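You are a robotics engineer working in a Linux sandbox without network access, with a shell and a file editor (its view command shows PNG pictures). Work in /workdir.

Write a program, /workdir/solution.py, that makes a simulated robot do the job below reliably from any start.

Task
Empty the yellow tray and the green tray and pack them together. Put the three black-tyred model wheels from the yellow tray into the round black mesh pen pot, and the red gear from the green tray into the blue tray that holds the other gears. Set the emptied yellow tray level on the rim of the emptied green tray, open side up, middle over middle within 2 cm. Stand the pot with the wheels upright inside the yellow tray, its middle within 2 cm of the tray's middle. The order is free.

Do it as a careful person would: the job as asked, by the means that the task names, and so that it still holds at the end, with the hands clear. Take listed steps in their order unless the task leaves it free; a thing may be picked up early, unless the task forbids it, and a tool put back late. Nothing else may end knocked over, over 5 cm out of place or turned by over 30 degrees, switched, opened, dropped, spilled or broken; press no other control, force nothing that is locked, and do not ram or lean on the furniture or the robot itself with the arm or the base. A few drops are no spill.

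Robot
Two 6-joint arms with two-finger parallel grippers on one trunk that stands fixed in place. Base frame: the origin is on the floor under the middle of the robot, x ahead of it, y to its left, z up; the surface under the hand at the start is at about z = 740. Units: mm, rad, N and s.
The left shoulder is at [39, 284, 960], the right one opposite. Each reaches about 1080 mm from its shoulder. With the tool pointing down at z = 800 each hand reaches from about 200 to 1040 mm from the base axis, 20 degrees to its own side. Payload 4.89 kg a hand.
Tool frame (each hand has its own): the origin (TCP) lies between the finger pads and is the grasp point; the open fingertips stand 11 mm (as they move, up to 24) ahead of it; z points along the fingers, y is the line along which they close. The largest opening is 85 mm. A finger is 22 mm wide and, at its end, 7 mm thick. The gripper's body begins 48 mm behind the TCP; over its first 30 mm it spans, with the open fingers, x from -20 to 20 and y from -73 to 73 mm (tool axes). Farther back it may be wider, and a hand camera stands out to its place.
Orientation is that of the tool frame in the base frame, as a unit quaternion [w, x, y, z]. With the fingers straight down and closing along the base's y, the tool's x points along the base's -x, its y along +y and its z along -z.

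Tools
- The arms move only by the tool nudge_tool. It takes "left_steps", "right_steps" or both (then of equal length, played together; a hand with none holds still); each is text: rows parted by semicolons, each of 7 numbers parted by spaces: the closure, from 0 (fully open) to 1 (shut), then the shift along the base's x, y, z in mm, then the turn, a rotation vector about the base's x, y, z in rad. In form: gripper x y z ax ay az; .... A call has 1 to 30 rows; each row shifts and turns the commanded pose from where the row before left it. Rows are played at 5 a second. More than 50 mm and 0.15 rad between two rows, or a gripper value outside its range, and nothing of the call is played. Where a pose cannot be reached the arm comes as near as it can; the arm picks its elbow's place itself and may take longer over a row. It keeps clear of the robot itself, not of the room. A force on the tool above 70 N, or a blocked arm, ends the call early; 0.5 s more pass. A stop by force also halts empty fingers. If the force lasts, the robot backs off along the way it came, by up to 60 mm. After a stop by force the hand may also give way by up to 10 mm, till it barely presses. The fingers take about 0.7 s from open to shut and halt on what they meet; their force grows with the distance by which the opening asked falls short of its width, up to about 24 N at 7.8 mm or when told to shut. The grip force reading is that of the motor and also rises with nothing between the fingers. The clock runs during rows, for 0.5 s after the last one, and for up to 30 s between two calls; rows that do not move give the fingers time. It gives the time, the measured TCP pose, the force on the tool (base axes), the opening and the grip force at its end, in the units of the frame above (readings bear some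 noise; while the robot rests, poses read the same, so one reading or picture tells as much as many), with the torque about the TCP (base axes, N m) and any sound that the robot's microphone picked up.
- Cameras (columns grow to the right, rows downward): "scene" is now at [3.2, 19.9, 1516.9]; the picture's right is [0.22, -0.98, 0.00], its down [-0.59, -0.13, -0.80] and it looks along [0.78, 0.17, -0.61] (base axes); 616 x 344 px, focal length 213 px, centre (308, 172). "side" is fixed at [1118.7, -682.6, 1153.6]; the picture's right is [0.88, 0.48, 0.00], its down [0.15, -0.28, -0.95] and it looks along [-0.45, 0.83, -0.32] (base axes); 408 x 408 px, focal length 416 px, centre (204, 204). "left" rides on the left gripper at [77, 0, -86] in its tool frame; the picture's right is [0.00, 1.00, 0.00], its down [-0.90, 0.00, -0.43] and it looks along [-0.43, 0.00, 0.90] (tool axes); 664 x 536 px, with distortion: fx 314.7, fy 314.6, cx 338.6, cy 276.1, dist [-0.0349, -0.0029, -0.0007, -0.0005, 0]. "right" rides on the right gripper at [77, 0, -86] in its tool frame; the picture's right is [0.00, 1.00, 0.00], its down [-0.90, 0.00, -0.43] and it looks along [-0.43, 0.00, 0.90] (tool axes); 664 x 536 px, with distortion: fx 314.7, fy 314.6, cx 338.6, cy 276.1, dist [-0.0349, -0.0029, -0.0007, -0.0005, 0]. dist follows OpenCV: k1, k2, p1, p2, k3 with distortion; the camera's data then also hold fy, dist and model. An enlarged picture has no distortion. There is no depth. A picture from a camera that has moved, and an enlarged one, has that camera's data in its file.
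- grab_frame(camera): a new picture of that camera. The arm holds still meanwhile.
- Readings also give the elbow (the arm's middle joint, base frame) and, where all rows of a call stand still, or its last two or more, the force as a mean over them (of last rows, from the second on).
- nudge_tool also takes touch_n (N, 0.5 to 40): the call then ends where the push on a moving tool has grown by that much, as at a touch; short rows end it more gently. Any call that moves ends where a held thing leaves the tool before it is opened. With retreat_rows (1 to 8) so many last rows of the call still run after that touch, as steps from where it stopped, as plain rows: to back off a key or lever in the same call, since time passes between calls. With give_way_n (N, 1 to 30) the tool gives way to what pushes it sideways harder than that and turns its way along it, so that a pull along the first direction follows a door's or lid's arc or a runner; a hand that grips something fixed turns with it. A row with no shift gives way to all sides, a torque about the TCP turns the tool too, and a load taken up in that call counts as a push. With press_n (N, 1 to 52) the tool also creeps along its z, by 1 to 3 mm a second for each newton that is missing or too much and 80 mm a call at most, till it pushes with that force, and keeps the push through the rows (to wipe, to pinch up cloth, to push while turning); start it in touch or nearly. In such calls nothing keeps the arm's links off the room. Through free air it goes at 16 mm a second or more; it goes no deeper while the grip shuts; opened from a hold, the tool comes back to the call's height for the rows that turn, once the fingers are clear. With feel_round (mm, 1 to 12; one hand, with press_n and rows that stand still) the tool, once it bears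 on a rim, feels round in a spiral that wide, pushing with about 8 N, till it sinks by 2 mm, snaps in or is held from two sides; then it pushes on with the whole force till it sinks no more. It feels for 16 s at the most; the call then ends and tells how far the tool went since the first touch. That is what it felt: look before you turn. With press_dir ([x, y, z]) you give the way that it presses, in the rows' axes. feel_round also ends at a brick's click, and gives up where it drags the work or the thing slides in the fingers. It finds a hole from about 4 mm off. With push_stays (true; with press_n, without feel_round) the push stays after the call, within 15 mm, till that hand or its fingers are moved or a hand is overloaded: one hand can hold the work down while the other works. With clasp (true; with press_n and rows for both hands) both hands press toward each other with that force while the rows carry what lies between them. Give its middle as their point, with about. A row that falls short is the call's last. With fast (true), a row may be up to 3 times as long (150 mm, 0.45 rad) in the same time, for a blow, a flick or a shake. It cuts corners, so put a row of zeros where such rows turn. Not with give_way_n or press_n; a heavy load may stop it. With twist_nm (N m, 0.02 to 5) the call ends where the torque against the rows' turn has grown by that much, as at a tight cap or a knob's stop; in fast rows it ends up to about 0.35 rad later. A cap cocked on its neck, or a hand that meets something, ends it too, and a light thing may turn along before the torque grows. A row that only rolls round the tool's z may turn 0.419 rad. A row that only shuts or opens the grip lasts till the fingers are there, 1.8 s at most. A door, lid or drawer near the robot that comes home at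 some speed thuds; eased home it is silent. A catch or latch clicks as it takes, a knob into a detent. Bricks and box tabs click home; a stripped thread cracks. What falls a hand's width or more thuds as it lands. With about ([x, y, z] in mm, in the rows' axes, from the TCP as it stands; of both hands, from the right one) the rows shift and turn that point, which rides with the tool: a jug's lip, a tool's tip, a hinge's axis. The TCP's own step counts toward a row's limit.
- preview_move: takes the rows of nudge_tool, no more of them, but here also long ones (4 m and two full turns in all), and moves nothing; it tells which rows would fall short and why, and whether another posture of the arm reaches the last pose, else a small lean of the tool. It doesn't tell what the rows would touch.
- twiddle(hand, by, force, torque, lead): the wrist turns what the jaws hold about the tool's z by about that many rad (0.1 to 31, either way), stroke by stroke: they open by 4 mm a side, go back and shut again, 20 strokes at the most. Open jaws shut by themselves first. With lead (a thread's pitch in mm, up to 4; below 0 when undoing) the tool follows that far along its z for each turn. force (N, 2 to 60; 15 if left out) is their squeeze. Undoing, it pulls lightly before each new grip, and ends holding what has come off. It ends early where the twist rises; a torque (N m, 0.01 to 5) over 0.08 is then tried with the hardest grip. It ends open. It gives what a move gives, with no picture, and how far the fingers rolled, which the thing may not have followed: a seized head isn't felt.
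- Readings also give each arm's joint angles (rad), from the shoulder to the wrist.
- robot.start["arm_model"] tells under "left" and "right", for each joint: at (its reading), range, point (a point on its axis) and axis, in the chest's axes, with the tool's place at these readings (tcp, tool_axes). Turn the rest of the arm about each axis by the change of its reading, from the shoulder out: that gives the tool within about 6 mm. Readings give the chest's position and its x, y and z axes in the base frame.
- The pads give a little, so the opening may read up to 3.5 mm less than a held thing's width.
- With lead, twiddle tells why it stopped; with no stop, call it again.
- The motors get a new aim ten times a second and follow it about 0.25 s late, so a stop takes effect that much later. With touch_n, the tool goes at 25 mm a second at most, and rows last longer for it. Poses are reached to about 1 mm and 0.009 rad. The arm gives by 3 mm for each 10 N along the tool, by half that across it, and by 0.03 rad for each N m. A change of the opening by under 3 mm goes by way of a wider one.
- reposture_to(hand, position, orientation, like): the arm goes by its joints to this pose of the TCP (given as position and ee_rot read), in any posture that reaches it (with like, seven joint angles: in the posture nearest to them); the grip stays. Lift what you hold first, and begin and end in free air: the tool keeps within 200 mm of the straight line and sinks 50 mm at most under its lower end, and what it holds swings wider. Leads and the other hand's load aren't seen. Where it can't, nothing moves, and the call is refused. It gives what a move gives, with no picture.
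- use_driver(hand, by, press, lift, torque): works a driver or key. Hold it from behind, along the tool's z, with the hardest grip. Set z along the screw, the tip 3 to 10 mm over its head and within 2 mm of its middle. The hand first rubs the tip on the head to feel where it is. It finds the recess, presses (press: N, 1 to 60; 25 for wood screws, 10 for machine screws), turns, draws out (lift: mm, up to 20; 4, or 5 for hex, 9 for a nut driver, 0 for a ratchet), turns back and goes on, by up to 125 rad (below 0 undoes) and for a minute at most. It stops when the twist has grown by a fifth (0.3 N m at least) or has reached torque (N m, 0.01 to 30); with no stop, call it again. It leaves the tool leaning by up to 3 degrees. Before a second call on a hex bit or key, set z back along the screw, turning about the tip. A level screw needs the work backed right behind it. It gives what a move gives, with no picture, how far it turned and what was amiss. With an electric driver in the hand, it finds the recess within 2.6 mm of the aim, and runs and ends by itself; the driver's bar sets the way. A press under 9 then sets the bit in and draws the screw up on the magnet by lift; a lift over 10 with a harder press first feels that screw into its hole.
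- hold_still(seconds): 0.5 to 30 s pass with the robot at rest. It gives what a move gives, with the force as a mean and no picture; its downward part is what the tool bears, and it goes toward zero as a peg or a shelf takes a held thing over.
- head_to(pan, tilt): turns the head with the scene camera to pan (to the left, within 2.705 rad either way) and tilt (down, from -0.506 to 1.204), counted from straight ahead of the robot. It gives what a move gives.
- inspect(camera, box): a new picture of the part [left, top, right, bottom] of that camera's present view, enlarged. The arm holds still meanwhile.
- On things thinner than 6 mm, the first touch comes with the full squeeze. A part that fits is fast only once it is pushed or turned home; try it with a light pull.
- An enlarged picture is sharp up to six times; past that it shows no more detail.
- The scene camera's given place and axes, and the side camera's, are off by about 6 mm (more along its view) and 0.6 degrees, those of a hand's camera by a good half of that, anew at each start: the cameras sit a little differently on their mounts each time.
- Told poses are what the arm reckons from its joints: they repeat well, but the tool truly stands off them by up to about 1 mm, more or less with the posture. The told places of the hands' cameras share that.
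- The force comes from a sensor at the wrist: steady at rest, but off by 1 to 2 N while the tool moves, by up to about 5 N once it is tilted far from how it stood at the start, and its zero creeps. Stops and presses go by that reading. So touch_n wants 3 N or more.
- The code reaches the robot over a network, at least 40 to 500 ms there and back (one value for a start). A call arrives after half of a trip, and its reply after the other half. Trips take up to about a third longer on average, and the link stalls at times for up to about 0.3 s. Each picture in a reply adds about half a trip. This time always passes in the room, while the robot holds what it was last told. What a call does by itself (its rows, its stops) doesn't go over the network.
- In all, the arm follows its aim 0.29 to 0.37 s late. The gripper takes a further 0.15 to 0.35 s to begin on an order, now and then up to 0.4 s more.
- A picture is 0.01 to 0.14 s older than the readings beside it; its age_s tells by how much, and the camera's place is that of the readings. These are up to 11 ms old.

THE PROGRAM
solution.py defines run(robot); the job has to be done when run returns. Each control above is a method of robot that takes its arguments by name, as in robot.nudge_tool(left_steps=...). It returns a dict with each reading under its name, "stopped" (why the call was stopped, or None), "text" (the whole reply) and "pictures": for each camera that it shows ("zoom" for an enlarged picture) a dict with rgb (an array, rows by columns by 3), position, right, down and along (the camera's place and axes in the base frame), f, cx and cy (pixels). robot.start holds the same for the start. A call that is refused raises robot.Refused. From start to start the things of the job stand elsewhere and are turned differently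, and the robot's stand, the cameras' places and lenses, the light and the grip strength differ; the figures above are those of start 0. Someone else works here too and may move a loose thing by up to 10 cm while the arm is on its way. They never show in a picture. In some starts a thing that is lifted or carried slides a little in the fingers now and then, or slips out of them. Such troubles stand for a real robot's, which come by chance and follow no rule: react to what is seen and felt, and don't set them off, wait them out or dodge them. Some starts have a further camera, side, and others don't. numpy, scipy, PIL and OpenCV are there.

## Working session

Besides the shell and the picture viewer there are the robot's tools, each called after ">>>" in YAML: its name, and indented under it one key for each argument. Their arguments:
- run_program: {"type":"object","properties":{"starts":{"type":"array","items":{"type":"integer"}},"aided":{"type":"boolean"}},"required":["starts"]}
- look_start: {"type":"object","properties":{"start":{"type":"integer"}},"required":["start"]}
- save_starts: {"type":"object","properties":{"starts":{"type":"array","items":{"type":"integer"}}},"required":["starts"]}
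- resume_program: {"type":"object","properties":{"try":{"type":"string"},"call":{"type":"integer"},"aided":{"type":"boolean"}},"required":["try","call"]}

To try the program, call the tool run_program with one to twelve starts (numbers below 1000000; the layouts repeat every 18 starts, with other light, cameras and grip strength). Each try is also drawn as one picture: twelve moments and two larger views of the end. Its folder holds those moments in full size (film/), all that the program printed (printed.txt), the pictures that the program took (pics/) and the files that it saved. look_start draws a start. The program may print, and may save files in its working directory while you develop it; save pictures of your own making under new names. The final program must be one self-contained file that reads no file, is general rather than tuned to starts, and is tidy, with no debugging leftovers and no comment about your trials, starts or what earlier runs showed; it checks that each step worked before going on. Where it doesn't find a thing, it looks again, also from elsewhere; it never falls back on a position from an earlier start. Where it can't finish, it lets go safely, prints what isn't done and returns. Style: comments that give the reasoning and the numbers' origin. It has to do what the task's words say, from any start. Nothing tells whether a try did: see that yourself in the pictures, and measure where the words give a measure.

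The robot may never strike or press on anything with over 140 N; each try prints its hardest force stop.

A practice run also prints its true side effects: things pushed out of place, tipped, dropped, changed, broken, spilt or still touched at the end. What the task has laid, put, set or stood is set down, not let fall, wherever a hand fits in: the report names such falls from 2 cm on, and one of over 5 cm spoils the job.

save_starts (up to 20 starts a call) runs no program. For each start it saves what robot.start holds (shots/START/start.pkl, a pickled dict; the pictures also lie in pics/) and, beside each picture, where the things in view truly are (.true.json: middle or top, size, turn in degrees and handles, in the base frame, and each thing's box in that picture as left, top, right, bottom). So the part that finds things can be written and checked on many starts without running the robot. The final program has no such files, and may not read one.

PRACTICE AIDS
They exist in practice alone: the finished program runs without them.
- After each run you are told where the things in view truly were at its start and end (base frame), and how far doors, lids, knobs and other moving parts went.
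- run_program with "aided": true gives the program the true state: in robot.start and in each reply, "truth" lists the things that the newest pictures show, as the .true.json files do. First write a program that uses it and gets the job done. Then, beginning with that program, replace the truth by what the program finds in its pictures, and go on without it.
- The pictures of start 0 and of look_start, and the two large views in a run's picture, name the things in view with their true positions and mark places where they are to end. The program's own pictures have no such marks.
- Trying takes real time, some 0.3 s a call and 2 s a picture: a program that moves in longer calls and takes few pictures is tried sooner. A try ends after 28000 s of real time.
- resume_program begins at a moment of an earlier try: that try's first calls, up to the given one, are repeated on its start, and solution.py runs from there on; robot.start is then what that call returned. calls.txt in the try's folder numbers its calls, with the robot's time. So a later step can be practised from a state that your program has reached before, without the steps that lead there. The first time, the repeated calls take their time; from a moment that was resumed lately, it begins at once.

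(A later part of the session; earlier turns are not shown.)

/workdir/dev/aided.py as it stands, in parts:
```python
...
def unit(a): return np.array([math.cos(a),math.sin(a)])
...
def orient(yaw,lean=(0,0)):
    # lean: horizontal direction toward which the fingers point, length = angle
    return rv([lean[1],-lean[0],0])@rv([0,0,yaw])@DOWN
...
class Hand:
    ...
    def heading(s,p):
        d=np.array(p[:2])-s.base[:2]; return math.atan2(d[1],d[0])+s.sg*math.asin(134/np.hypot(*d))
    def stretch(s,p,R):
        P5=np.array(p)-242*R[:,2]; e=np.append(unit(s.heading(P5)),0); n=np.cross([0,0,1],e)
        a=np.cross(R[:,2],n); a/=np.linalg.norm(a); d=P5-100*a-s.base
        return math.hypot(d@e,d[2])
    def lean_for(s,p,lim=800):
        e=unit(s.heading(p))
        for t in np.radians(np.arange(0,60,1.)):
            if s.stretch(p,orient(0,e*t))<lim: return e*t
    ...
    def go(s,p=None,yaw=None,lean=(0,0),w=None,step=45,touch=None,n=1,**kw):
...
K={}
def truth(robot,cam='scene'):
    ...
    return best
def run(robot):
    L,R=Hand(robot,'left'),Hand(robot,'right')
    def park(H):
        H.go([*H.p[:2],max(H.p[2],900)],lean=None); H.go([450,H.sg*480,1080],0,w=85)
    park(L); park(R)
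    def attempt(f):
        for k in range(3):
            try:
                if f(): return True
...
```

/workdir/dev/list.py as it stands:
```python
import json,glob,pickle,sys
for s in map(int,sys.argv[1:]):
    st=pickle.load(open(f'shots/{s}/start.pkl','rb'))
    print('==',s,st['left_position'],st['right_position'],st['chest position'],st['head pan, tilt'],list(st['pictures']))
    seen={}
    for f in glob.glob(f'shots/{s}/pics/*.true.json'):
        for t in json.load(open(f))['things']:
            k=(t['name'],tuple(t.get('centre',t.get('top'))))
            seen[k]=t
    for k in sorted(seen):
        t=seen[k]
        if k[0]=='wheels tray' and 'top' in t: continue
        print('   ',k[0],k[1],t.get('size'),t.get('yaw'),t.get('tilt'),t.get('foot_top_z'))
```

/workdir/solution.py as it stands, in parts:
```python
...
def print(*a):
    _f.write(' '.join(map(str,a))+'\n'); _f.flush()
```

```bash
cd /workdir; ls runs/006_start2; for s in 2 4; do echo == $s; grep -n -B6 -A4 LOST runs/006_start$s/log.txt | cut -c1-330; done; echo; for s in 1 2 3 4 5 6 8; do echo == $s; grep -E "stopped" runs/006_start$s/log.txt | sed -E 's/stopped in.*//' | awk '{print $2,$3,$6,$11,$12,$13,"|",$17}' | tr '\n' ';'; echo; done
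```

```text
calls.txt
film
film.png
log.txt
pics
printed.txt
solution.py
== 2
71-t 130.0 left [626.5, -9.0, 860.0, -1.57, 0.0, 0.0] err [0.3, -0.5, 0.0] F [-0.9, 0.5, 0.2] w 30.0 0.0  []
72-t 134.5 left [626.5, -9.0, 776.0, -1.57, 0.0, 0.0] err [0.5, 0.7, 0.6] F [0.0, 0.0, 0.0] w 30.0 0.2  []
73-t 136.4 left [627.0, -8.3, 776.6, -1.58, 0.0, -0.0] err [0.4, -0.2, 0.3] F [-0.1, 0.5, 0.2] w 2.6 26.4  []
74-t 137.9 left [626.5, -9.0, 840.0, -1.57, 0.0, 0.0] err [-1.0, 0.6, 0.1] F [0.0, 0.1, -0.2] w 0.0 24.7  []
75-   TRUE [('model ', [700.0, -314.0, 777.0], -100.0, 0), ('pen po', [700.0, -318.0, 789.0], -67.0, 0), ('model ', [701.0, -318.0, 755.0], -48.0, 0), ('model ', [702.0, -323.0, 799.0], -16.0, 0), ('thirty', [966.0, -101.0, 753.0], -105.0, 0), ('wheels', [690.0, -9.0, 760.0], -90.0, 0), ('spare ', [690.0, 250.0, 760.0], -90.0, 0
76-t 139.8 left [630.35, 228.23, 840.0, -1.22, 0.0, 0.0] err [-4.9, -236.4, 0.0] F [-0.4, -0.6, 0.4] w 0.0 25.1 stopped in row 1 (left hand): the held thing left the tool; the comman []
77:LOST
78-t 141.5 left [625.4, -8.2, 840.0, -1.56, 0.0, 0.0] err [0.1, 0.0, -0.1] F [-0.1, 0.2, 0.0] w 9.9 0.1  []
79-t 143.1 left [625.5, -8.2, 900.0, -1.57, 0.0, 0.0] err [0.0, 0.4, 0.0] F [-0.3, 0.2, -0.1] w 9.9 0.0  []
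80-t 146.8 left [450, 480, 1080, 0, 0, 0] err [0.2, -1.3, -0.7] F [-1.1, -0.4, -0.4] w 84.8 0.1  []
81-   TRUE [('model ', [700.0, -314.0, 777.0], -100.0, 0), ('pen po', [700.0, -318.0, 789.0], -67.0, 0), ('model ', [701.0, -318.0, 755.0], -48.0, 0), ('model ', [702.0, -323.0, 799.0], -16.0, 0), ('thirty', [966.0, -101.0, 753.0], -105.0, 0), ('wheels', [690.0, -9.0, 760.0], -90.0, 0), ('spare ', [690.0, 250.0, 760.0], -90.0, 0
== 4
87-t 130.2 right [689.03, -178.38, 900.0, 1.74, 0.0, 0.0] err [0.1, 1.2, -0.2] F [0.6, 0.1, -0.1] w 24.4 0.1  []
88-t 133.2 right [689.03, -178.38, 842.0, 1.74, 0.0, 0.0] err [0.1, 0.4, -0.4] F [0.6, 0.4, 0.7] w 24.4 0.0  []
89-t 134.8 right [689.1, -178.0, 841.6, 1.74, -0.01, -0.01] err [0.0, -0.1, 0.1] F [0.9, -0.5, 0.4] w 5.3 29.9  []
90-t 136.0 right [689.03, -178.38, 891.7, 1.74, 0.0, 0.0] err [-0.2, -0.9, -0.4] F [0.7, 0.4, 0.5] w 0.0 22.9  []
91-   TRUE [('model ', [706.0, -179.0, 777.0], -82.0, 0), ('pen po', [709.0, -175.0, 789.0], 109.0, 0), ('model ', [707.0, -173.0, 755.0], -31.0, 0), ('model ', [705.0, -179.0, 799.0], 11.0, 0), ('thirty', [916.0, 59.0, 753.0], -100.0, 0), ('wheels', [690.0, 250.0, 800.0], -70.0, 0), ('spare ', [690.0, 250.0, 760.0], -90.0, 0), 
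92-t 137.0 right [654.52, -23.96, 891.7, 1.97, 0.0, 0.0] err [34.4, -154.9, -0.6] F [-0.1, -0.6, -0.2] w 0.0 23.0 stopped in row 1 (right hand): the held thing left the tool; the comma []
93:LOST
94-t 138.4 right [688.9, -178.9, 891.1, 1.74, -0.0, 0.0] err [-0.1, 0.0, 0.5] F [-0.2, -0.2, -0.5] w 9.9 0.2  []
95-t 139.4 right [688.8, -178.9, 900.0, 1.74, -0.0, 0.0] err [0.0, 0.1, 0.0] F [-0.2, -0.3, 0.0] w 9.9 0.0  []
96-t 142.9 right [450, -480, 1080, 0, 0, 0] err [-0.9, -0.4, -0.6] F [0.2, 0.8, 0.5] w 84.4 0.0  []
97-   TRUE [('model ', [706.0, -179.0, 777.0], -82.0, 0), ('pen po', [709.0, -175.0, 789.0], 109.0, 0), ('model ', [707.0, -173.0, 755.0], -31.0, 0), ('model ', [705.0, -179.0, 799.0], 11.0, 0), ('thirty', [916.0, 59.0, 753.0], -100.0, 0), ('wheels', [690.0, 250.0, 800.0], -70.0, 0), ('spare ', [690.0, 250.0, 760.0], -90.0, 0)]

== 1
14.9 left 750.0, [0.1, 0.5, 12.6] | 1.5];24.5 left 750.0, [0.4, -0.3, 26.3] | 0.8];113.5 left 805.0, [0.4, 0.2, 14.9] | 1.1];134.7 right 834.1, [0.5, -0.1, 8.5] | -1.5];156.9 left 878.0, [-0.1, -0.1, 8.1] | -0.5];
== 2
18.2 left 750.0, [0.4, 0.2, 12.2] | 1.5];31.9 left 750.0, [-0.1, -0.1, 33.1] | 1.2];139.8 left 840.0, [-4.9, -236.4, 0.0] | 0.4];169.4 left 805.0, [0.6, -0.5, 10.6] | 0.3];198.2 right 834.5, [0.2, -0.2, 8.7] | -2.8];229.0 left 878.3, [0.0, 0.2, 8.1] | -1.6];
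== 3
16.9 left 750.0, [0.2, 0.0, 12.2] | 0.4];28.7 left 750.0, [0.7, 0.1, 32.4] | 1.7];125.8 left 805.0, [0.3, 0.2, 15.3] | -0.1];151.4 right 833.9, [0.3, -0.3, 8.1] | -1.9];178.2 left 878.0, [0.3, -0.1, 8.4] | -1.4];
== 4
15.7 left 750.0, [0.6, 0.9, 12.3] | 1.6];27.4 left 750.0, [0.8, -0.7, 24.0] | 0.2];116.9 left 805.0, [-0.2, 0.3, 10.5] | 1.5];137.0 right 891.7, [34.4, -154.9, -0.6] | -0.2];158.4 right 834.9, [0.2, 0.1, 8.0] | -1.4];182.3 left 877.4, [0.6, 0.1, 8.3] | -0.9];
== 5
16.6 left 750.0, [0.5, -0.3, 12.2] | 1.5];27.8 left 750.0, [-0.3, -0.9, 28.7] | 2.3];120.9 left 805.0, [0.7, -0.1, 11.8] | 1.3];144.4 right 834.5, [-0.2, 0.0, 8.2] | -1.2];169.7 left 878.6, [-0.0, 0.3, 8.0] | -1.5];
== 6
14.8 left 750.0, [0.0, 0.2, 12.2] | 1.3];24.6 left 750.0, [0.2, -0.7, 27.8] | -0.1];108.1 left 805.0, [0.8, -0.4, 11.5] | -0.2];129.4 right 834.1, [0.8, 0.4, 8.4] | -1.1];152.7 left 878.0, [0.3, -0.2, 8.4] | -1.7];
== 8
15.6 left 750.0, [0.0, 0.3, 11.7] | 1.4];25.9 left 750.0, [0.4, -0.2, 27.4] | -0.5];112.9 left 805.0, [0.2, -0.2, 11.1] | 0.8];136.3 right 834.0, [-0.2, -0.1, 7.9] | -1.7];161.4 left 877.7, [0.4, -0.2, 8.1] | -0.2];
```

```bash
cd /workdir; python3 - <<'E'
import re
for s in [1,2,3,4,5,6,8]:
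    last={};t=None;prev=''
    print('==',s)
    for l in open(f'runs/006_start{s}/log.txt'):
        if l.startswith('t '): prev=l[:110]
        if 'TRUE' in l:
            T=eval(l.split('TRUE')[1])
            for n,c,y,ti in T:
                if n in('pen po','wheels','spare '):
                    if n in last and max(abs(a-b) for a,b in zip(c,last[n]))>2: print(n,last[n],'->',c,y,ti,'|',prev[:60])
                    last[n]=c
    # held wheels
    L=open(f'runs/006_start{s}/log.txt').read().split('\n')
    for a,b in zip(L,L[1:]):
        if ' 885.0' in a and 'TRUE' in b:
            p=eval(re.search(r'\[.*?\]',a).group())
            w=[t for t in eval(b.split('TRUE')[1]) if t[0]=='model ' and t[1][2]>820]
            print('   held',[([round(u-v,1) for u,v in zip(t[1],p)],t[3]) for t in w],end='')
    print()
E
grep -n -E "plan|right" runs/006_start4/log.txt | sed -n 22,40p | cut -c1-140
```

```text
== 1
wheels [739.0, 39.0, 760.0] -> [735.0, 39.0, 807.0] -90.0 13 | t 109.4 left [675.5, 39.0, 840.0, -1.57, 0.0, 0.0] err [0.2,
wheels [735.0, 39.0, 807.0] -> [740.0, 300.0, 821.0] -70.0 0 | t 111.4 left [680.35, 278.23, 840.0, -1.22, 0.0, 0.0] err [0
wheels [740.0, 300.0, 821.0] -> [740.0, 300.0, 800.0] -70.0 0 | t 116.1 left [680.35, 278.23, 900.0, -1.22, 0.0, 0.0] err [-
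pen po [770.0, -339.0, 789.0] -> [768.0, -339.0, 838.0] 108.0 0 | t 129.5 right [731.61, -336.11, 892.1, 1.5, 0.0, 0.0] err [-
pen po [768.0, -339.0, 838.0] -> [738.0, 39.0, 839.0] 137.0 0 | t 132.1 right [704.01, 22.94, 892.1, 2.0, 0.0, 0.0] err [0.1
pen po [738.0, 39.0, 839.0] -> [738.0, 38.0, 789.0] 137.0 0 | t 137.1 right [704.01, 22.94, 902.1, 2.0, 0.0, 0.0] err [0.4
pen po [738.0, 38.0, 789.0] -> [736.0, 38.0, 885.0] 135.0 0 | t 152.4 left [701.7, 50.84, 937.0, -1.91, 0.0, 0.0] err [0.4
pen po [736.0, 38.0, 885.0] -> [738.0, 300.0, 884.0] 155.0 0 | t 154.4 left [701.51, 299.21, 937.0, -1.55, 0.0, 0.0] err [-
pen po [738.0, 300.0, 884.0] -> [738.0, 300.0, 833.0] 156.0 0 | t 159.5 left [701.51, 299.21, 946.0, -1.55, 0.0, 0.0] err [-
   held [([2.0, 0.8, -20.0], 0)]   held [([7.0, -1.5, -20.0], 0)]   held [([7.0, -1.5, -19.0], 0)]
== 2
wheels [690.0, -9.0, 760.0] -> [690.0, -9.0, 825.0] -90.0 0 | t 162.9 left [626.5, -9.0, 840.0, -1.57, 0.0, 0.0] err [0.1,
wheels [690.0, -9.0, 825.0] -> [690.0, 251.0, 825.0] -70.0 0 | t 165.9 left [630.35, 228.23, 840.0, -1.22, 0.0, 0.0] err [-
wheels [690.0, 251.0, 825.0] -> [689.0, 250.0, 800.0] -70.0 0 | t 172.6 left [630.35, 228.23, 900.0, -1.22, 0.0, 0.0] err [0
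pen po [700.0, -318.0, 789.0] -> [699.0, -317.0, 838.0] -67.0 1 | t 190.9 right [661.55, -316.07, 892.5, 1.52, 0.0, 0.0] err [
pen po [699.0, -317.0, 838.0] -> [689.0, -9.0, 840.0] -41.0 0 | t 194.2 right [654.52, -23.96, 892.5, 1.97, 0.0, 0.0] err [0
pen po [689.0, -9.0, 840.0] -> [688.0, -8.0, 789.0] -40.0 0 | t 201.4 right [654.52, -23.96, 902.5, 1.97, 0.0, 0.0] err [-
pen po [688.0, -8.0, 789.0] -> [686.0, -8.0, 884.0] -40.0 0 | t 221.9 left [652.86, 7.73, 937.3, -1.99, 0.0, 0.0] err [0.0
pen po [686.0, -8.0, 884.0] -> [687.0, 250.0, 884.0] -19.0 0 | t 225.0 left [650.56, 252.19, 937.3, -1.63, 0.0, 0.0] err [-
pen po [687.0, 250.0, 884.0] -> [688.0, 250.0, 833.0] -18.0 0 | t 232.3 left [650.56, 252.19, 946.3, -1.63, 0.0, 0.0] err [0
   held [([3.0, -0.1, -18.0], 0)]   held [([7.0, 0.6, -19.0], 0)]   held [([8.0, -0.4, -18.0], 0)]
== 3
wheels [740.0, -9.0, 760.0] -> [740.0, -10.0, 820.0] -90.0 1 | t 120.4 left [676.5, -9.0, 840.0, -1.57, 0.0, 0.0] err [0.3,
wheels [740.0, -10.0, 820.0] -> [740.0, 250.0, 821.0] -70.0 1 | t 123.1 left [680.35, 228.23, 840.0, -1.22, 0.0, 0.0] err [-
wheels [740.0, 250.0, 821.0] -> [740.0, 250.0, 800.0] -70.0 0 | t 128.8 left [680.35, 228.23, 900.0, -1.22, 0.0, 0.0] err [0
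pen po [791.0, -301.0, 789.0] -> [789.0, -301.0, 839.0] 37.0 0 | t 145.0 right [752.51, -300.21, 891.9, 1.55, 0.0, 0.0] err [
pen po [789.0, -301.0, 839.0] -> [739.0, -10.0, 839.0] 59.0 0 | t 148.0 right [704.16, -23.07, 891.9, 1.94, 0.0, 0.0] err [-
pen po [739.0, -10.0, 839.0] -> [739.0, -10.0, 789.0] 60.0 0 | t 154.3 right [704.16, -23.07, 901.9, 1.94, 0.0, 0.0] err [-
pen po [739.0, -10.0, 789.0] -> [738.0, -8.0, 884.0] 61.0 0 | t 172.2 left [703.49, 4.89, 937.0, -1.97, 0.0, 0.0] err [-0.
pen po [738.0, -8.0, 884.0] -> [739.0, 251.0, 884.0] 81.0 1 | t 174.8 left [701.55, 252.02, 937.0, -1.62, 0.0, 0.0] err [0
pen po [739.0, 251.0, 884.0] -> [739.0, 251.0, 833.0] 82.0 0 | t 181.1 left [701.55, 252.02, 946.0, -1.62, 0.0, 0.0] err [-
   held [([3.0, -0.1, -23.0], 0)]   held [([7.0, -0.2, -17.0], 0)]   held [([7.0, 0.9, -19.0], 0)]
== 4
wheels [690.0, -9.0, 760.0] -> [689.0, -10.0, 823.0] -90.0 1 | t 112.1 left [626.5, -9.0, 840.0, -1.57, 0.0, 0.0] err [-0.5
wheels [689.0, -10.0, 823.0] -> [690.0, 249.0, 824.0] -70.0 1 | t 114.2 left [630.35, 228.23, 840.0, -1.22, 0.0, 0.0] err [-
wheels [690.0, 249.0, 824.0] -> [690.0, 250.0, 800.0] -70.0 0 | t 119.6 left [630.35, 228.23, 900.0, -1.22, 0.0, 0.0] err [0
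pen po [727.0, -172.0, 789.0] -> [709.0, -175.0, 789.0] 109.0 0 | t 136.0 right [689.03, -178.38, 891.7, 1.74, 0.0, 0.0] err [
pen po [709.0, -175.0, 789.0] -> [707.0, -175.0, 839.0] 107.0 0 | t 153.7 right [671.03, -181.38, 892.9, 1.74, 0.0, 0.0] err [
pen po [707.0, -175.0, 839.0] -> [690.0, -9.0, 838.0] 120.0 0 | t 155.5 right [654.52, -23.96, 892.9, 1.97, 0.0, 0.0] err [0
pen po [690.0, -9.0, 838.0] -> [689.0, -10.0, 789.0] 120.0 0 | t 161.0 right [654.52, -23.96, 902.9, 1.97, 0.0, 0.0] err [-
pen po [689.0, -10.0, 789.0] -> [688.0, -9.0, 884.0] 120.0 0 | t 177.3 left [653.89, 5.8, 936.4, -1.99, 0.0, 0.0] err [0.2,
pen po [688.0, -9.0, 884.0] -> [688.0, 250.0, 883.0] 140.0 0 | t 179.5 left [651.56, 252.18, 936.4, -1.63, 0.0, 0.0] err [-
pen po [688.0, 250.0, 883.0] -> [689.0, 250.0, 833.0] 141.0 0 | t 184.9 left [651.56, 252.18, 945.4, -1.63, 0.0, 0.0] err [-
   held [([4.0, 0.5, -18.0], 0)]   held [([6.9, 1.2, -17.0], 0)]   held [([8.9, 2.2, -22.0], 2)]
== 5
wheels [690.0, 40.0, 760.0] -> [691.0, 41.0, 822.0] -90.0 1 | t 115.8 left [626.5, 40.0, 840.0, -1.57, 0.0, 0.0] err [0.4,
wheels [691.0, 41.0, 822.0] -> [690.0, 301.0, 823.0] -70.0 0 | t 118.2 left [630.35, 278.23, 840.0, -1.22, 0.0, 0.0] err [-
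wheels [690.0, 301.0, 823.0] -> [691.0, 301.0, 800.0] -70.0 0 | t 123.8 left [630.35, 278.23, 900.0, -1.22, 0.0, 0.0] err [-
pen po [695.0, -261.0, 789.0] -> [693.0, -261.0, 839.0] -55.0 0 | t 138.8 right [656.53, -262.51, 892.5, 1.61, 0.0, 0.0] err [
pen po [693.0, -261.0, 839.0] -> [689.0, 39.0, 839.0] -31.0 0 | t 141.4 right [655.47, 22.98, 892.5, 2.03, 0.0, 0.0] err [0.
pen po [689.0, 39.0, 839.0] -> [689.0, 39.0, 789.0] -31.0 0 | t 147.1 right [655.47, 22.98, 902.5, 2.03, 0.0, 0.0] err [-0
pen po [689.0, 39.0, 789.0] -> [689.0, 41.0, 883.0] -30.0 0 | t 164.4 left [652.99, 52.61, 937.6, -1.93, 0.0, 0.0] err [0.
pen po [689.0, 41.0, 883.0] -> [689.0, 302.0, 884.0] -8.0 0 | t 166.8 left [652.51, 300.08, 937.6, -1.55, 0.0, 0.0] err [0
pen po [689.0, 302.0, 884.0] -> [690.0, 303.0, 833.0] -8.0 0 | t 172.4 left [652.51, 300.08, 946.6, -1.55, 0.0, 0.0] err [0
   held [([3.0, 0.1, -19.0], 1)]   held [([7.0, 1.3, -21.0], 1)]   held [([8.0, 0.3, -19.0], 0)]
== 6
wheels [691.0, -10.0, 760.0] -> [692.0, -9.0, 823.0] -90.0 0 | t 103.9 left [627.5, -10.0, 840.0, -1.57, 0.0, 0.0] err [0.4
wheels [692.0, -9.0, 823.0] -> [689.0, 251.0, 824.0] -70.0 0 | t 105.9 left [630.35, 228.23, 840.0, -1.22, 0.0, 0.0] err [-
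wheels [689.0, 251.0, 824.0] -> [690.0, 251.0, 800.0] -70.0 0 | t 110.7 left [630.35, 228.23, 900.0, -1.22, 0.0, 0.0] err [-
pen po [823.0, -381.0, 789.0] -> [822.0, -381.0, 838.0] 162.0 1 | t 124.3 right [784.8, -376.19, 892.1, 1.45, 0.0, 0.0] err [0
pen po [822.0, -381.0, 838.0] -> [689.0, -10.0, 839.0] -168.0 0 | t 126.9 right [655.5, -24.89, 892.1, 1.97, 0.0, 0.0] err [-0
pen po [689.0, -10.0, 839.0] -> [690.0, -10.0, 789.0] -169.0 0 | t 131.7 right [655.5, -24.89, 902.1, 1.97, 0.0, 0.0] err [0.
pen po [690.0, -10.0, 789.0] -> [689.0, -9.0, 884.0] -170.0 0 | t 148.2 left [654.88, 5.78, 937.0, -1.99, 0.0, 0.0] err [0.2
pen po [689.0, -9.0, 884.0] -> [688.0, 252.0, 884.0] -150.0 0 | t 150.2 left [651.56, 253.12, 937.0, -1.63, 0.0, 0.0] err [-
pen po [688.0, 252.0, 884.0] -> [689.0, 251.0, 833.0] -149.0 0 | t 155.0 left [651.56, 253.12, 946.0, -1.63, 0.0, 0.0] err [0
   held [([2.0, -0.4, -18.0], 0)]   held [([8.0, -0.9, -18.0], 0)]   held [([9.0, -1.9, -17.0], 0)]
== 8
wheels [789.0, -10.0, 760.0] -> [789.0, -10.0, 824.0] -90.0 0 | t 108.1 left [725.5, -10.0, 840.0, -1.57, 0.0, 0.0] err [-0.
wheels [789.0, -10.0, 824.0] -> [789.0, 250.0, 824.0] -70.0 0 | t 110.3 left [730.35, 228.23, 840.0, -1.22, 0.0, 0.0] err [-
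wheels [789.0, 250.0, 824.0] -> [790.0, 250.0, 800.0] -70.0 0 | t 115.5 left [730.35, 228.23, 900.0, -1.22, 0.0, 0.0] err [0
pen po [935.0, -132.0, 789.0] -> [933.0, -132.0, 839.0] -132.0 0 | t 131.5 right [897.07, -138.59, 892.0, 1.74, 0.0, 0.0] err [
pen po [933.0, -132.0, 839.0] -> [788.0, -11.0, 839.0] -122.0 0 | t 133.5 right [752.85, -23.25, 892.0, 1.92, 0.0, 0.0] err [0
pen po [788.0, -11.0, 839.0] -> [788.0, -11.0, 789.0] -122.0 0 | t 139.0 right [752.85, -23.25, 902.0, 1.92, 0.0, 0.0] err [-
pen po [788.0, -11.0, 789.0] -> [786.0, -11.0, 884.0] -122.0 1 | t 156.4 left [752.18, 3.12, 936.7, -1.95, 0.0, 0.0] err [0.0
pen po [786.0, -11.0, 884.0] -> [788.0, 250.0, 885.0] -103.0 0 | t 158.6 left [751.55, 251.89, 936.7, -1.62, 0.0, 0.0] err [-
pen po [788.0, 250.0, 885.0] -> [789.0, 250.0, 833.0] -104.0 0 | t 163.9 left [751.55, 251.89, 945.7, -1.62, 0.0, 0.0] err [0
   held [([4.0, 0.5, -18.0], 5)]   held [([8.9, 1.2, -18.0], 5)]   held [([7.9, 1.2, -18.0], 5)]
49:t 72.7 right [719.1, -172.17, 860.0, 0.17, 0.0, 0.0] err [0.0, -0.1, -0.3] F [0.5, -0.2, 0.0] w 55.7 31.8  []
50:t 74.1 right [719.1, -172.3, 859.7, 0.17, -0.0, 0.0] err [0.0, 0.1, 0.2] F [0.3, -0.3, 0.0] w 66.5 0.0  []
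51:t 75.1 right [719.1, -172.17, 900.0, 0.17, 0.0, 0.0] err [-0.6, -0.3, -0.1] F [0.9, 0.9, 0.0] w 66.5 0.1  []
53:t 77.5 right [716.0, -70.0, 880.0, 0.31, 0.0, 0.0] err [0.6, -0.2, 0.6] F [0.0, -0.5, 0.7] w 66.5 0.1  []
55:plan 1.7611690885710232 -0.8779199880720758 -7 62
56:t 80.4 right [711.53, -64.61, 815.0, -0.88, 0.0, 0.0] err [-0.7, 0.0, 0.0] F [0.5, -0.9, 0.1] w 62.3 0.1  []
57:t 83.7 right [711.53, -64.61, 772.81, -0.88, 0.0, 0.0] err [-0.0, -0.2, 0.1] F [-0.1, 0.0, 0.9] w 62.3 0.0  []
58:t 85.7 right [711.5, -64.8, 772.9, -0.88, 0.0, 0.0] err [0.0, 0.2, 0.2] F [-0.1, 0.3, 0.0] w 55.7 31.2  []
59:t 87.1 right [711.53, -64.61, 885.0, -0.88, 0.0, 0.0] err [0.2, 0.1, -0.7] F [0.9, -0.3, 0.2] w 55.7 31.7  []
60:t 89.5 right [720.1, -173.16, 885.0, 0.17, 0.0, 0.0] err [0.6, 0.2, 0.6] F [0.8, 0.1, -0.2] w 55.2 30.9  []
62:t 90.6 right [720.1, -173.16, 885.0, 0.17, 0.0, 0.0] err [-0.2, 0.6, -0.6] F [0.1, -0.3, 0.0] w 55.2 30.9  []
63:t 92.3 right [720.1, -173.16, 860.0, 0.17, 0.0, 0.0] err [0.5, -0.3, -0.1] F [-0.1, 0.0, 0.1] w 55.2 31.1  []
64:t 93.7 right [720.6, -173.5, 859.9, 0.17, 0.0, -0.0] err [0.0, -0.1, 0.1] F [0.6, -0.2, 0.2] w 66.5 0.0  []
65:t 94.7 right [720.1, -173.16, 900.0, 0.17, 0.0, 0.0] err [-0.2, 0.2, -0.1] F [-0.1, -0.1, -0.2] w 66.0 0.0  []
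66:t 95.7 right [719.9, -173.0, 900.0, 0.17, 0.0, -0.0] err [0.2, 0.2, 0.5] F [0.4, 0.0, 0.8] w 66.5 0.1  []
67:t 98.4 right [450, -480, 1080, 0, 0, 0] err [-0.3, 0.4, -0.6] F [0.9, -0.4, -0.7] w 85.1 0.0  []
85:t 128.1 right [689.03, -178.38, 900.0, 1.74, 0.0, 0.0] err [0.2, -0.8, 0.8] F [0.2, -0.4, -0.3] w 24.4 0.0  []
87:t 130.2 right [689.03, -178.38, 900.0, 1.74, 0.0, 0.0] err [0.1, 1.2, -0.2] F [0.6, 0.1, -0.1] w 24.4 0.1  []
88:t 133.2 right [689.03, -178.38, 842.0, 1.74, 0.0, 0.0] err [0.1, 0.4, -0.4] F [0.6, 0.4, 0.7] w 24.4 0.0  []
```

```bash
cd /workdir; python3 - <<'E'
src=open('dev/aided.py').read()
head=src[:src.index('def run(robot)')]
open('dev/aided_head.py','w').write(head)
E
cat dev/aided_head.py > solution.py; cat >> solution.py <<'E'
import pickle
_f=open('log.txt','w')
def print(*a):
    _f.write(' '.join(map(str,a))+'\n'); _f.flush()
def run(robot):
    L,R=Hand(robot,'left'),Hand(robot,'right')
    D=[]
    def shot(H,tag):
        H.go(n=1)
        r=robot.grab_frame(camera=H.side); D.append(dict(tag=tag,side=H.side,pic=r['pictures'][H.side],truth=r['truth'],p=H.p,R=H.R,w=H.width))
    def look(H,c,dist,yaw,lean,tag):
        # put point c on a ray 12 degrees above the picture's middle
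        Rm=orient(yaw,lean); a=math.radians(13); ray=Rm@np.array([-math.sin(a),0,math.cos(a)])
        p=np.array(c)-dist*ray-Rm@np.array([77,0,-86.])
        print(tag,H.stretch(p,Rm))
        H.go(p,yaw,lean,w=85.3); shot(H,tag)
    truth(robot,'scene'); truth(robot,'side')
    Y=np.array(K['wheels tray']['centre']); G=np.array(K['spare gears tray']['centre']); P=np.array(K['pen pot']['centre']); Bl=np.array(K['blue'].get('top',K['blue'].get('centre')))
    L.go([450,480,1080],0); 
    R.go([700,-280,1100],0); shot(R,'survey')
    h=R.heading(Y)
    look(R,Y,330,h,unit(h)*0.0,'cal0')
    look(R,Y,260,h+1.4,unit(h)*0.3,'cal1')
    look(R,Y,260,h-1.4,unit(h+1.57)*0.3+unit(h)*0.15,'cal2')
    look(R,Y,220,h,unit(h)*0.0,'wheels')
    R.go([*R.p[:2],950]); 
    R.go([P[0],P[1]+77,930],1.57,R.lean_for([P[0],P[1]+77,930])*0); shot(R,'pot')
    R.go([450,-480,1080],0)
    L.go([700,200,1100],0); shot(L,'survey')
    h=L.heading(G)
    look(L,G,330,h,unit(h)*0.0,'cal0')
    look(L,G,260,h+1.4,unit(h-1.57)*0.3+unit(h)*0.15,'cal1')
    look(L,G,260,h-1.4,unit(h)*0.3,'cal2')
    h=L.heading(Bl)
    look(L,Bl,260,h,unit(h)*0.35,'blue')
    pickle.dump(D,open('data.pkl','wb'))
E
```

```text
(no output)
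```

>>> run_program:
  starts: [9,11,15,17]
  aided: true

```text
start 9: the program ran to its end; ended at 54 s after 38 calls; force stops 0; side effects: none; picture: runs/007_start9/film.png
truly, at the start (base frame, mm): model wheel middle [766.0, 100.0, 755.0], turned -52.0 degrees; pen pot middle [667.0, -167.0, 789.0], turned -106.0 degrees; model wheel middle [714.0, 40.0, 755.0], turned -58.0 degrees; model wheel middle [766.0, -20.0, 755.0], turned -62.0 degrees; thirty-six-tooth gear middle [740.0, 300.0, 747.0], turned -90.0 degrees; gears tray top [976.0, 156.0, 743.0], turned -113.0 degrees; wheels tray middle [740.0, 40.0, 760.0], turned -90.0 degrees; spare gears tray middle [740.0, 300.0, 760.0], turned -90.0 degrees; wheels tray top [740.0, 40.0, 743.0], turned -90.0 degrees
truly, at the end (base frame, mm): model wheel middle [766.0, 100.0, 755.0], turned -52.0 degrees; pen pot middle [667.0, -167.0, 789.0], turned -106.0 degrees; model wheel middle [714.0, 40.0, 755.0], turned -58.0 degrees; model wheel middle [766.0, -20.0, 755.0], turned -62.0 degrees; thirty-six-tooth gear middle [740.0, 300.0, 747.0], turned -90.0 degrees; gears tray top [976.0, 156.0, 743.0], turned -113.0 degrees; wheels tray middle [740.0, 40.0, 760.0], turned -90.0 degrees; spare gears tray middle [740.0, 300.0, 760.0], turned -90.0 degrees; wheels tray top [740.0, 40.0, 743.0], turned -90.0 degrees; twenty-four-tooth gear middle [948.0, 167.0, 747.0], turned -73.0 degrees; gears tray middle [976.0, 156.0, 760.0], turned -113.0 degrees; thirty-six-tooth gear middle [926.0, 113.0, 747.0], turned -100.0 degrees; forty-tooth gear middle [1004.0, 145.0, 747.0], turned -118.0 degrees; forty-tooth gear middle [971.0, 222.0, 747.0], turned -149.0 degrees; twenty-tooth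 gear middle [1026.0, 199.0, 747.0], turned -134.0 degrees; charger lid middle [1158.0, 150.0, 803.0], turned to -0.0 degrees (shut 0.0, open 110.0)
truly, parts that move: charger lid turns from 0 (shut) to 110 (open) degrees: -0 at the start, -0 to -0 on the way, -0 at the end

start 11: the program ran to its end; ended at 53 s after 38 calls; force stops 0; side effects: none; picture: runs/007_start11/film.png
truly, at the start (base frame, mm): model wheel middle [766.0, 50.0, 755.0], turned -52.0 degrees; pen pot middle [884.0, -80.0, 789.0], turned 2.0 degrees; model wheel middle [714.0, -10.0, 755.0], turned -58.0 degrees; model wheel middle [766.0, -70.0, 755.0], turned -62.0 degrees; thirty-six-tooth gear middle [740.0, 250.0, 747.0], turned -90.0 degrees; gears tray top [928.0, 136.0, 743.0], turned 8.0 degrees; wheels tray middle [740.0, -10.0, 760.0], turned -90.0 degrees; spare gears tray middle [740.0, 250.0, 760.0], turned -90.0 degrees; wheels tray top [740.0, -10.0, 743.0], turned -90.0 degrees
truly, at the end (base frame, mm): model wheel middle [766.0, 50.0, 755.0], turned -52.0 degrees; pen pot middle [884.0, -80.0, 789.0], turned 2.0 degrees; model wheel middle [714.0, -10.0, 755.0], turned -58.0 degrees; model wheel middle [766.0, -70.0, 755.0], turned -62.0 degrees; thirty-six-tooth gear middle [740.0, 250.0, 747.0], turned -90.0 degrees; gears tray top [928.0, 136.0, 743.0], turned 8.0 degrees; wheels tray middle [740.0, -10.0, 760.0], turned -90.0 degrees; spare gears tray middle [740.0, 250.0, 760.0], turned -90.0 degrees; wheels tray top [740.0, -10.0, 743.0], turned -90.0 degrees; gears tray middle [928.0, 136.0, 760.0], turned 8.0 degrees; twenty-tooth gear middle [865.0, 157.0, 747.0], turned -13.0 degrees; forty-tooth gear middle [924.0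, 165.0, 747.0], turned 3.0 degrees; forty-tooth gear middle [874.0, 98.0, 747.0], turned -28.0 degrees; twenty-four-tooth gear middle [932.0, 106.0, 747.0], turned 48.0 degrees; thirty-six-tooth gear middle [991.0, 115.0, 747.0], turned 21.0 degrees; fifteen-hole beam middle [928.0, 334.0, 749.0], turned -88.0 degrees

start 15: the program ran to its end; ended at 53 s after 38 calls; force stops 0; side effects: none; picture: runs/007_start15/film.png
truly, at the start (base frame, mm): model wheel middle [816.0, 50.0, 755.0], turned -52.0 degrees; pen pot middle [865.0, -437.0, 789.0], turned 13.0 degrees; model wheel middle [764.0, -10.0, 755.0], turned -58.0 degrees; model wheel middle [816.0, -70.0, 755.0], turned -62.0 degrees; thirty-six-tooth gear middle [790.0, 250.0, 747.0], turned -90.0 degrees; gears tray top [990.0, -6.0, 743.0], turned 102.0 degrees; wheels tray middle [790.0, -10.0, 760.0], turned -90.0 degrees; spare gears tray middle [790.0, 250.0, 760.0], turned -90.0 degrees; wheels tray top [790.0, -10.0, 743.0], turned -90.0 degrees
truly, at the end (base frame, mm): model wheel middle [816.0, 50.0, 755.0], turned -52.0 degrees; pen pot middle [865.0, -437.0, 789.0], turned 13.0 degrees; model wheel middle [764.0, -10.0, 755.0], turned -58.0 degrees; model wheel middle [816.0, -70.0, 755.0], turned -62.0 degrees; thirty-six-tooth gear middle [790.0, 250.0, 747.0], turned -90.0 degrees; gears tray top [990.0, -6.0, 743.0], turned 102.0 degrees; wheels tray middle [790.0, -10.0, 760.0], turned -90.0 degrees; spare gears tray middle [790.0, 250.0, 760.0], turned -90.0 degrees; wheels tray top [790.0, -10.0, 743.0], turned -90.0 degrees; forty-tooth gear middle [961.0, -12.0, 747.0], turned 97.0 degrees; gears tray middle [990.0, -6.0, 760.0], turned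 102.0 degrees; twenty-four-tooth gear middle [1019.0, 0.0, 747.0], turned 142.0 degrees; thirty-six-tooth gear middle [1007.0, 58.0, 747.0], turned 114.0 degrees; twenty-tooth gear middle [973.0, -70.0, 747.0], turned 81.0 degrees; forty-tooth gear middle [1032.0, -58.0, 747.0], turned 66.0 degrees; rechargeable battery middle [1192.0, -64.0, 769.0], turned -148.0 degrees
truly, parts that move: generator crank turns from 0 (shut) to 360 (open) degrees: -0 at the start, -0 to -0 on the way, -0 at the end; top drawer slides from 0 (shut) to 380 (open) mm: 0 at the start, 0 to 0 on the way, 0 at the end; kitchen scale tare button slides from 0 (shut) to 2 (open) mm: -0 at the start, -0 to -0 on the way, -0 at the end

start 17: the program ran to its end; ended at 52 s after 38 calls; force stops 0; side effects: none; picture: runs/007_start17/film.png
truly, at the start (base frame, mm): model wheel middle [716.0, 100.0, 755.0], turned -52.0 degrees; pen pot middle [689.0, -329.0, 789.0], turned 63.0 degrees; model wheel middle [664.0, 40.0, 755.0], turned -58.0 degrees; model wheel middle [716.0, -20.0, 755.0], turned -62.0 degrees; thirty-six-tooth gear middle [690.0, 300.0, 747.0], turned -90.0 degrees; gears tray top [925.0, 29.0, 743.0], turned 39.0 degrees; wheels tray middle [690.0, 40.0, 760.0], turned -90.0 degrees; spare gears tray middle [690.0, 300.0, 760.0], turned -90.0 degrees; wheels tray top [690.0, 40.0, 743.0], turned -90.0 degrees; nine-hole beam middle [860.0, -210.0, 745.0], turned -28.0 degrees; generator crank middle [963.0, -450.0, 823.0], turned to -0.0 degrees (shut 0.0, open 360.0); fifteen-hole beam middle [878.0, 384.0, 749.0], turned -88.0 degrees; memory stick middle [834.0, 484.0, 744.0], turned -70.0 degrees; eleven-hole beam middle [906.0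, 390.0, 749.0], turned -91.0 degrees; beams tray middle [920.0, 390.0, 760.0], turned -90.0 degrees
truly, at the end (base frame, mm): model wheel middle [716.0, 100.0, 755.0], turned -52.0 degrees; pen pot middle [689.0, -329.0, 789.0], turned 63.0 degrees; model wheel middle [664.0, 40.0, 755.0], turned -58.0 degrees; model wheel middle [716.0, -20.0, 755.0], turned -62.0 degrees; thirty-six-tooth gear middle [690.0, 300.0, 747.0], turned -90.0 degrees; gears tray top [925.0, 29.0, 743.0], turned 39.0 degrees; wheels tray middle [690.0, 40.0, 760.0], turned -90.0 degrees; spare gears tray middle [690.0, 300.0, 760.0], turned -90.0 degrees; wheels tray top [690.0, 40.0, 743.0], turned -90.0 degrees; forty-tooth gear middle [906.0, 52.0, 747.0], turned 34.0 degrees; gears tray middle [925.0, 29.0, 760.0], turned 39.0 degrees; twenty-tooth gear middle [860.0, 15.0, 747.0], turned 18.0 degrees; twenty-four-tooth gear middle [944.0, 5.0, 747.0], turned 79.0 degrees; forty-tooth gear middle [898.0, -32.0, 747.0], turned 3.0 degrees; thirty-six-tooth gear middle [990.0, 43.0, 747.0], turned 51.0 degrees; rechargeable battery middle [1092.0, -14.0, 769.0], turned -148.0 degrees
truly, parts that move: generator crank turns from 0 (shut) to 360 (open) degrees: -0 at the start, -0 to -0 on the way, -0 at the end; top drawer slides from 0 (shut) to 380 (open) mm: 0 at the start, 0 to 0 on the way, 0 at the end
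```

>>> save_starts:
  starts: [1018,1019,1020,1021,1022,1023,1024,1025,1026,1027,1028,1029,1030,1031,1032,1033,1034,1035]

```text
shots/1018: start.pkl, pics/000_scene.true.json, pics/000_right.true.json, pics/000_left.true.json, pics/000_side.true.json
shots/1019: start.pkl, pics/000_scene.true.json, pics/000_right.true.json, pics/000_left.true.json, pics/000_side.true.json
shots/1020: start.pkl, pics/000_scene.true.json, pics/000_right.true.json, pics/000_left.true.json, pics/000_side.true.json
shots/1021: start.pkl, pics/000_scene.true.json, pics/000_right.true.json, pics/000_left.true.json, pics/000_side.true.json
shots/1022: start.pkl, pics/000_scene.true.json, pics/000_right.true.json, pics/000_left.true.json, pics/000_side.true.json
shots/1023: start.pkl, pics/000_scene.true.json, pics/000_right.true.json, pics/000_left.true.json, pics/000_side.true.json
shots/1024: start.pkl, pics/000_scene.true.json, pics/000_right.true.json, pics/000_left.true.json, pics/000_side.true.json
shots/1025: start.pkl, pics/000_scene.true.json, pics/000_right.true.json, pics/000_left.true.json, pics/000_side.true.json
shots/1026: start.pkl, pics/000_scene.true.json, pics/000_right.true.json, pics/000_left.true.json, pics/000_side.true.json
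shots/1027: start.pkl, pics/000_scene.true.json, pics/000_right.true.json, pics/000_left.true.json, pics/000_side.true.json
shots/1028: start.pkl, pics/000_scene.true.json, pics/000_right.true.json, pics/000_left.true.json, pics/000_side.true.json
shots/1029: start.pkl, pics/000_scene.true.json, pics/000_right.true.json, pics/000_left.true.json, pics/000_side.true.json
shots/1030: start.pkl, pics/000_scene.true.json, pics/000_right.true.json, pics/000_left.true.json, pics/000_side.true.json
shots/1031: start.pkl, pics/000_scene.true.json, pics/000_right.true.json, pics/000_left.true.json, pics/000_side.true.json
shots/1032: start.pkl, pics/000_scene.true.json, pics/000_right.true.json, pics/000_left.true.json, pics/000_side.true.json
shots/1033: start.pkl, pics/000_scene.true.json, pics/000_right.true.json, pics/000_left.true.json, pics/000_side.true.json
shots/1034: start.pkl, pics/000_scene.true.json, pics/000_right.true.json, pics/000_left.true.json, pics/000_side.true.json
shots/1035: start.pkl, pics/000_scene.true.json, pics/000_right.true.json, pics/000_left.true.json, pics/000_side.true.json
```

```bash
cd /workdir; python3 dev/list.py 1018 1019 1020 | grep -E "==|pen pot|gears tray|wheel"; python3 - <<'E'
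import pickle
from PIL import Image
D=pickle.load(open('runs/007_start11/data.pkl','rb'))
D2=pickle.load(open('runs/007_start15/data.pkl','rb'))
ims=[D[i]['pic']['rgb'] for i in (0,2,3,5,8,10)]
W=Image.new('RGB',(664*3,536*2))
for k,i in enumerate(ims): W.paste(Image.fromarray(i),((k%3)*664,(k//3)*536))
W.resize((1500,807),Image.LANCZOS).save('dev/m.png')
E
```

```text
== 1018 [516.2, 217.7, 1151.1] [601.6, -281.5, 1116.3] [-0.1, -0.0, 960.1] [0.321, 0.768] ['scene', 'right', 'left', 'side']
    gears tray (966.0, 86.0, 743.0) [178.0, 118.0] 9.0 None None
    model wheel (714.0, 40.0, 755.0) [56.0, 56.0, 22.0] -58.0 0 [744.0, 766.0]
    model wheel (766.0, -20.0, 755.0) [56.0, 56.0, 22.0] -62.0 0 [744.0, 766.0]
    model wheel (766.0, 100.0, 755.0) [56.0, 56.0, 22.0] -52.0 0 [744.0, 766.0]
    pen pot (710.0, -213.0, 789.0) [80.0, 80.0, 98.0] -157.0 0 [740.0, 838.0]
    spare gears tray (740.0, 300.0, 760.0) [190.0, 130.0, 40.0] -90.0 0 [740.0, 780.0]
    wheels tray (740.0, 40.0, 760.0) [190.0, 130.0, 40.0] -90.0 0 [740.0, 780.0]
== 1019 [607.8, 249.3, 1116.2] [542.4, -141.5, 1091.3] [0.0, -0.1, 960.0] [0.211, 0.925] ['scene', 'right', 'left', 'side']
    gears tray (928.0, 136.0, 743.0) [178.0, 118.0] 8.0 None None
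    model wheel (714.0, -10.0, 755.0) [56.0, 56.0, 22.0] -58.0 0 [744.0, 766.0]
    model wheel (766.0, -70.0, 755.0) [56.0, 56.0, 22.0] -62.0 0 [744.0, 766.0]
    model wheel (766.0, 50.0, 755.0) [56.0, 56.0, 22.0] -52.0 0 [744.0, 766.0]
    pen pot (884.0, -80.0, 789.0) [80.0, 80.0, 98.0] 2.0 0 [740.0, 838.0]
    spare gears tray (740.0, 250.0, 760.0) [190.0, 130.0, 40.0] -90.0 0 [740.0, 780.0]
    wheels tray (740.0, -10.0, 760.0) [190.0, 130.0, 40.0] -90.0 0 [740.0, 780.0]
== 1020 [573.1, 313.5, 1092.6] [530.9, -180.4, 1095.3] [0.2, -0.1, 960.0] [-0.059, 0.949] ['scene', 'right', 'left', 'side']
    gears tray (932.0, 115.0, 743.0) [178.0, 118.0] 22.0 None None
    model wheel (714.0, 40.0, 755.0) [56.0, 56.0, 22.0] -58.0 0 [744.0, 766.0]
    model wheel (766.0, -20.0, 755.0) [56.0, 56.0, 22.0] -62.0 0 [744.0, 766.0]
    model wheel (766.0, 100.0, 755.0) [56.0, 56.0, 22.0] -52.0 0 [744.0, 766.0]
    pen pot (691.0, -308.0, 789.0) [80.0, 80.0, 98.0] -124.0 0 [740.0, 838.0]
    spare gears tray (740.0, 300.0, 760.0) [190.0, 130.0, 40.0] -90.0 0 [740.0, 780.0]
    wheels tray (740.0, 40.0, 760.0) [190.0, 130.0, 40.0] -90.0 0 [740.0, 780.0]
```

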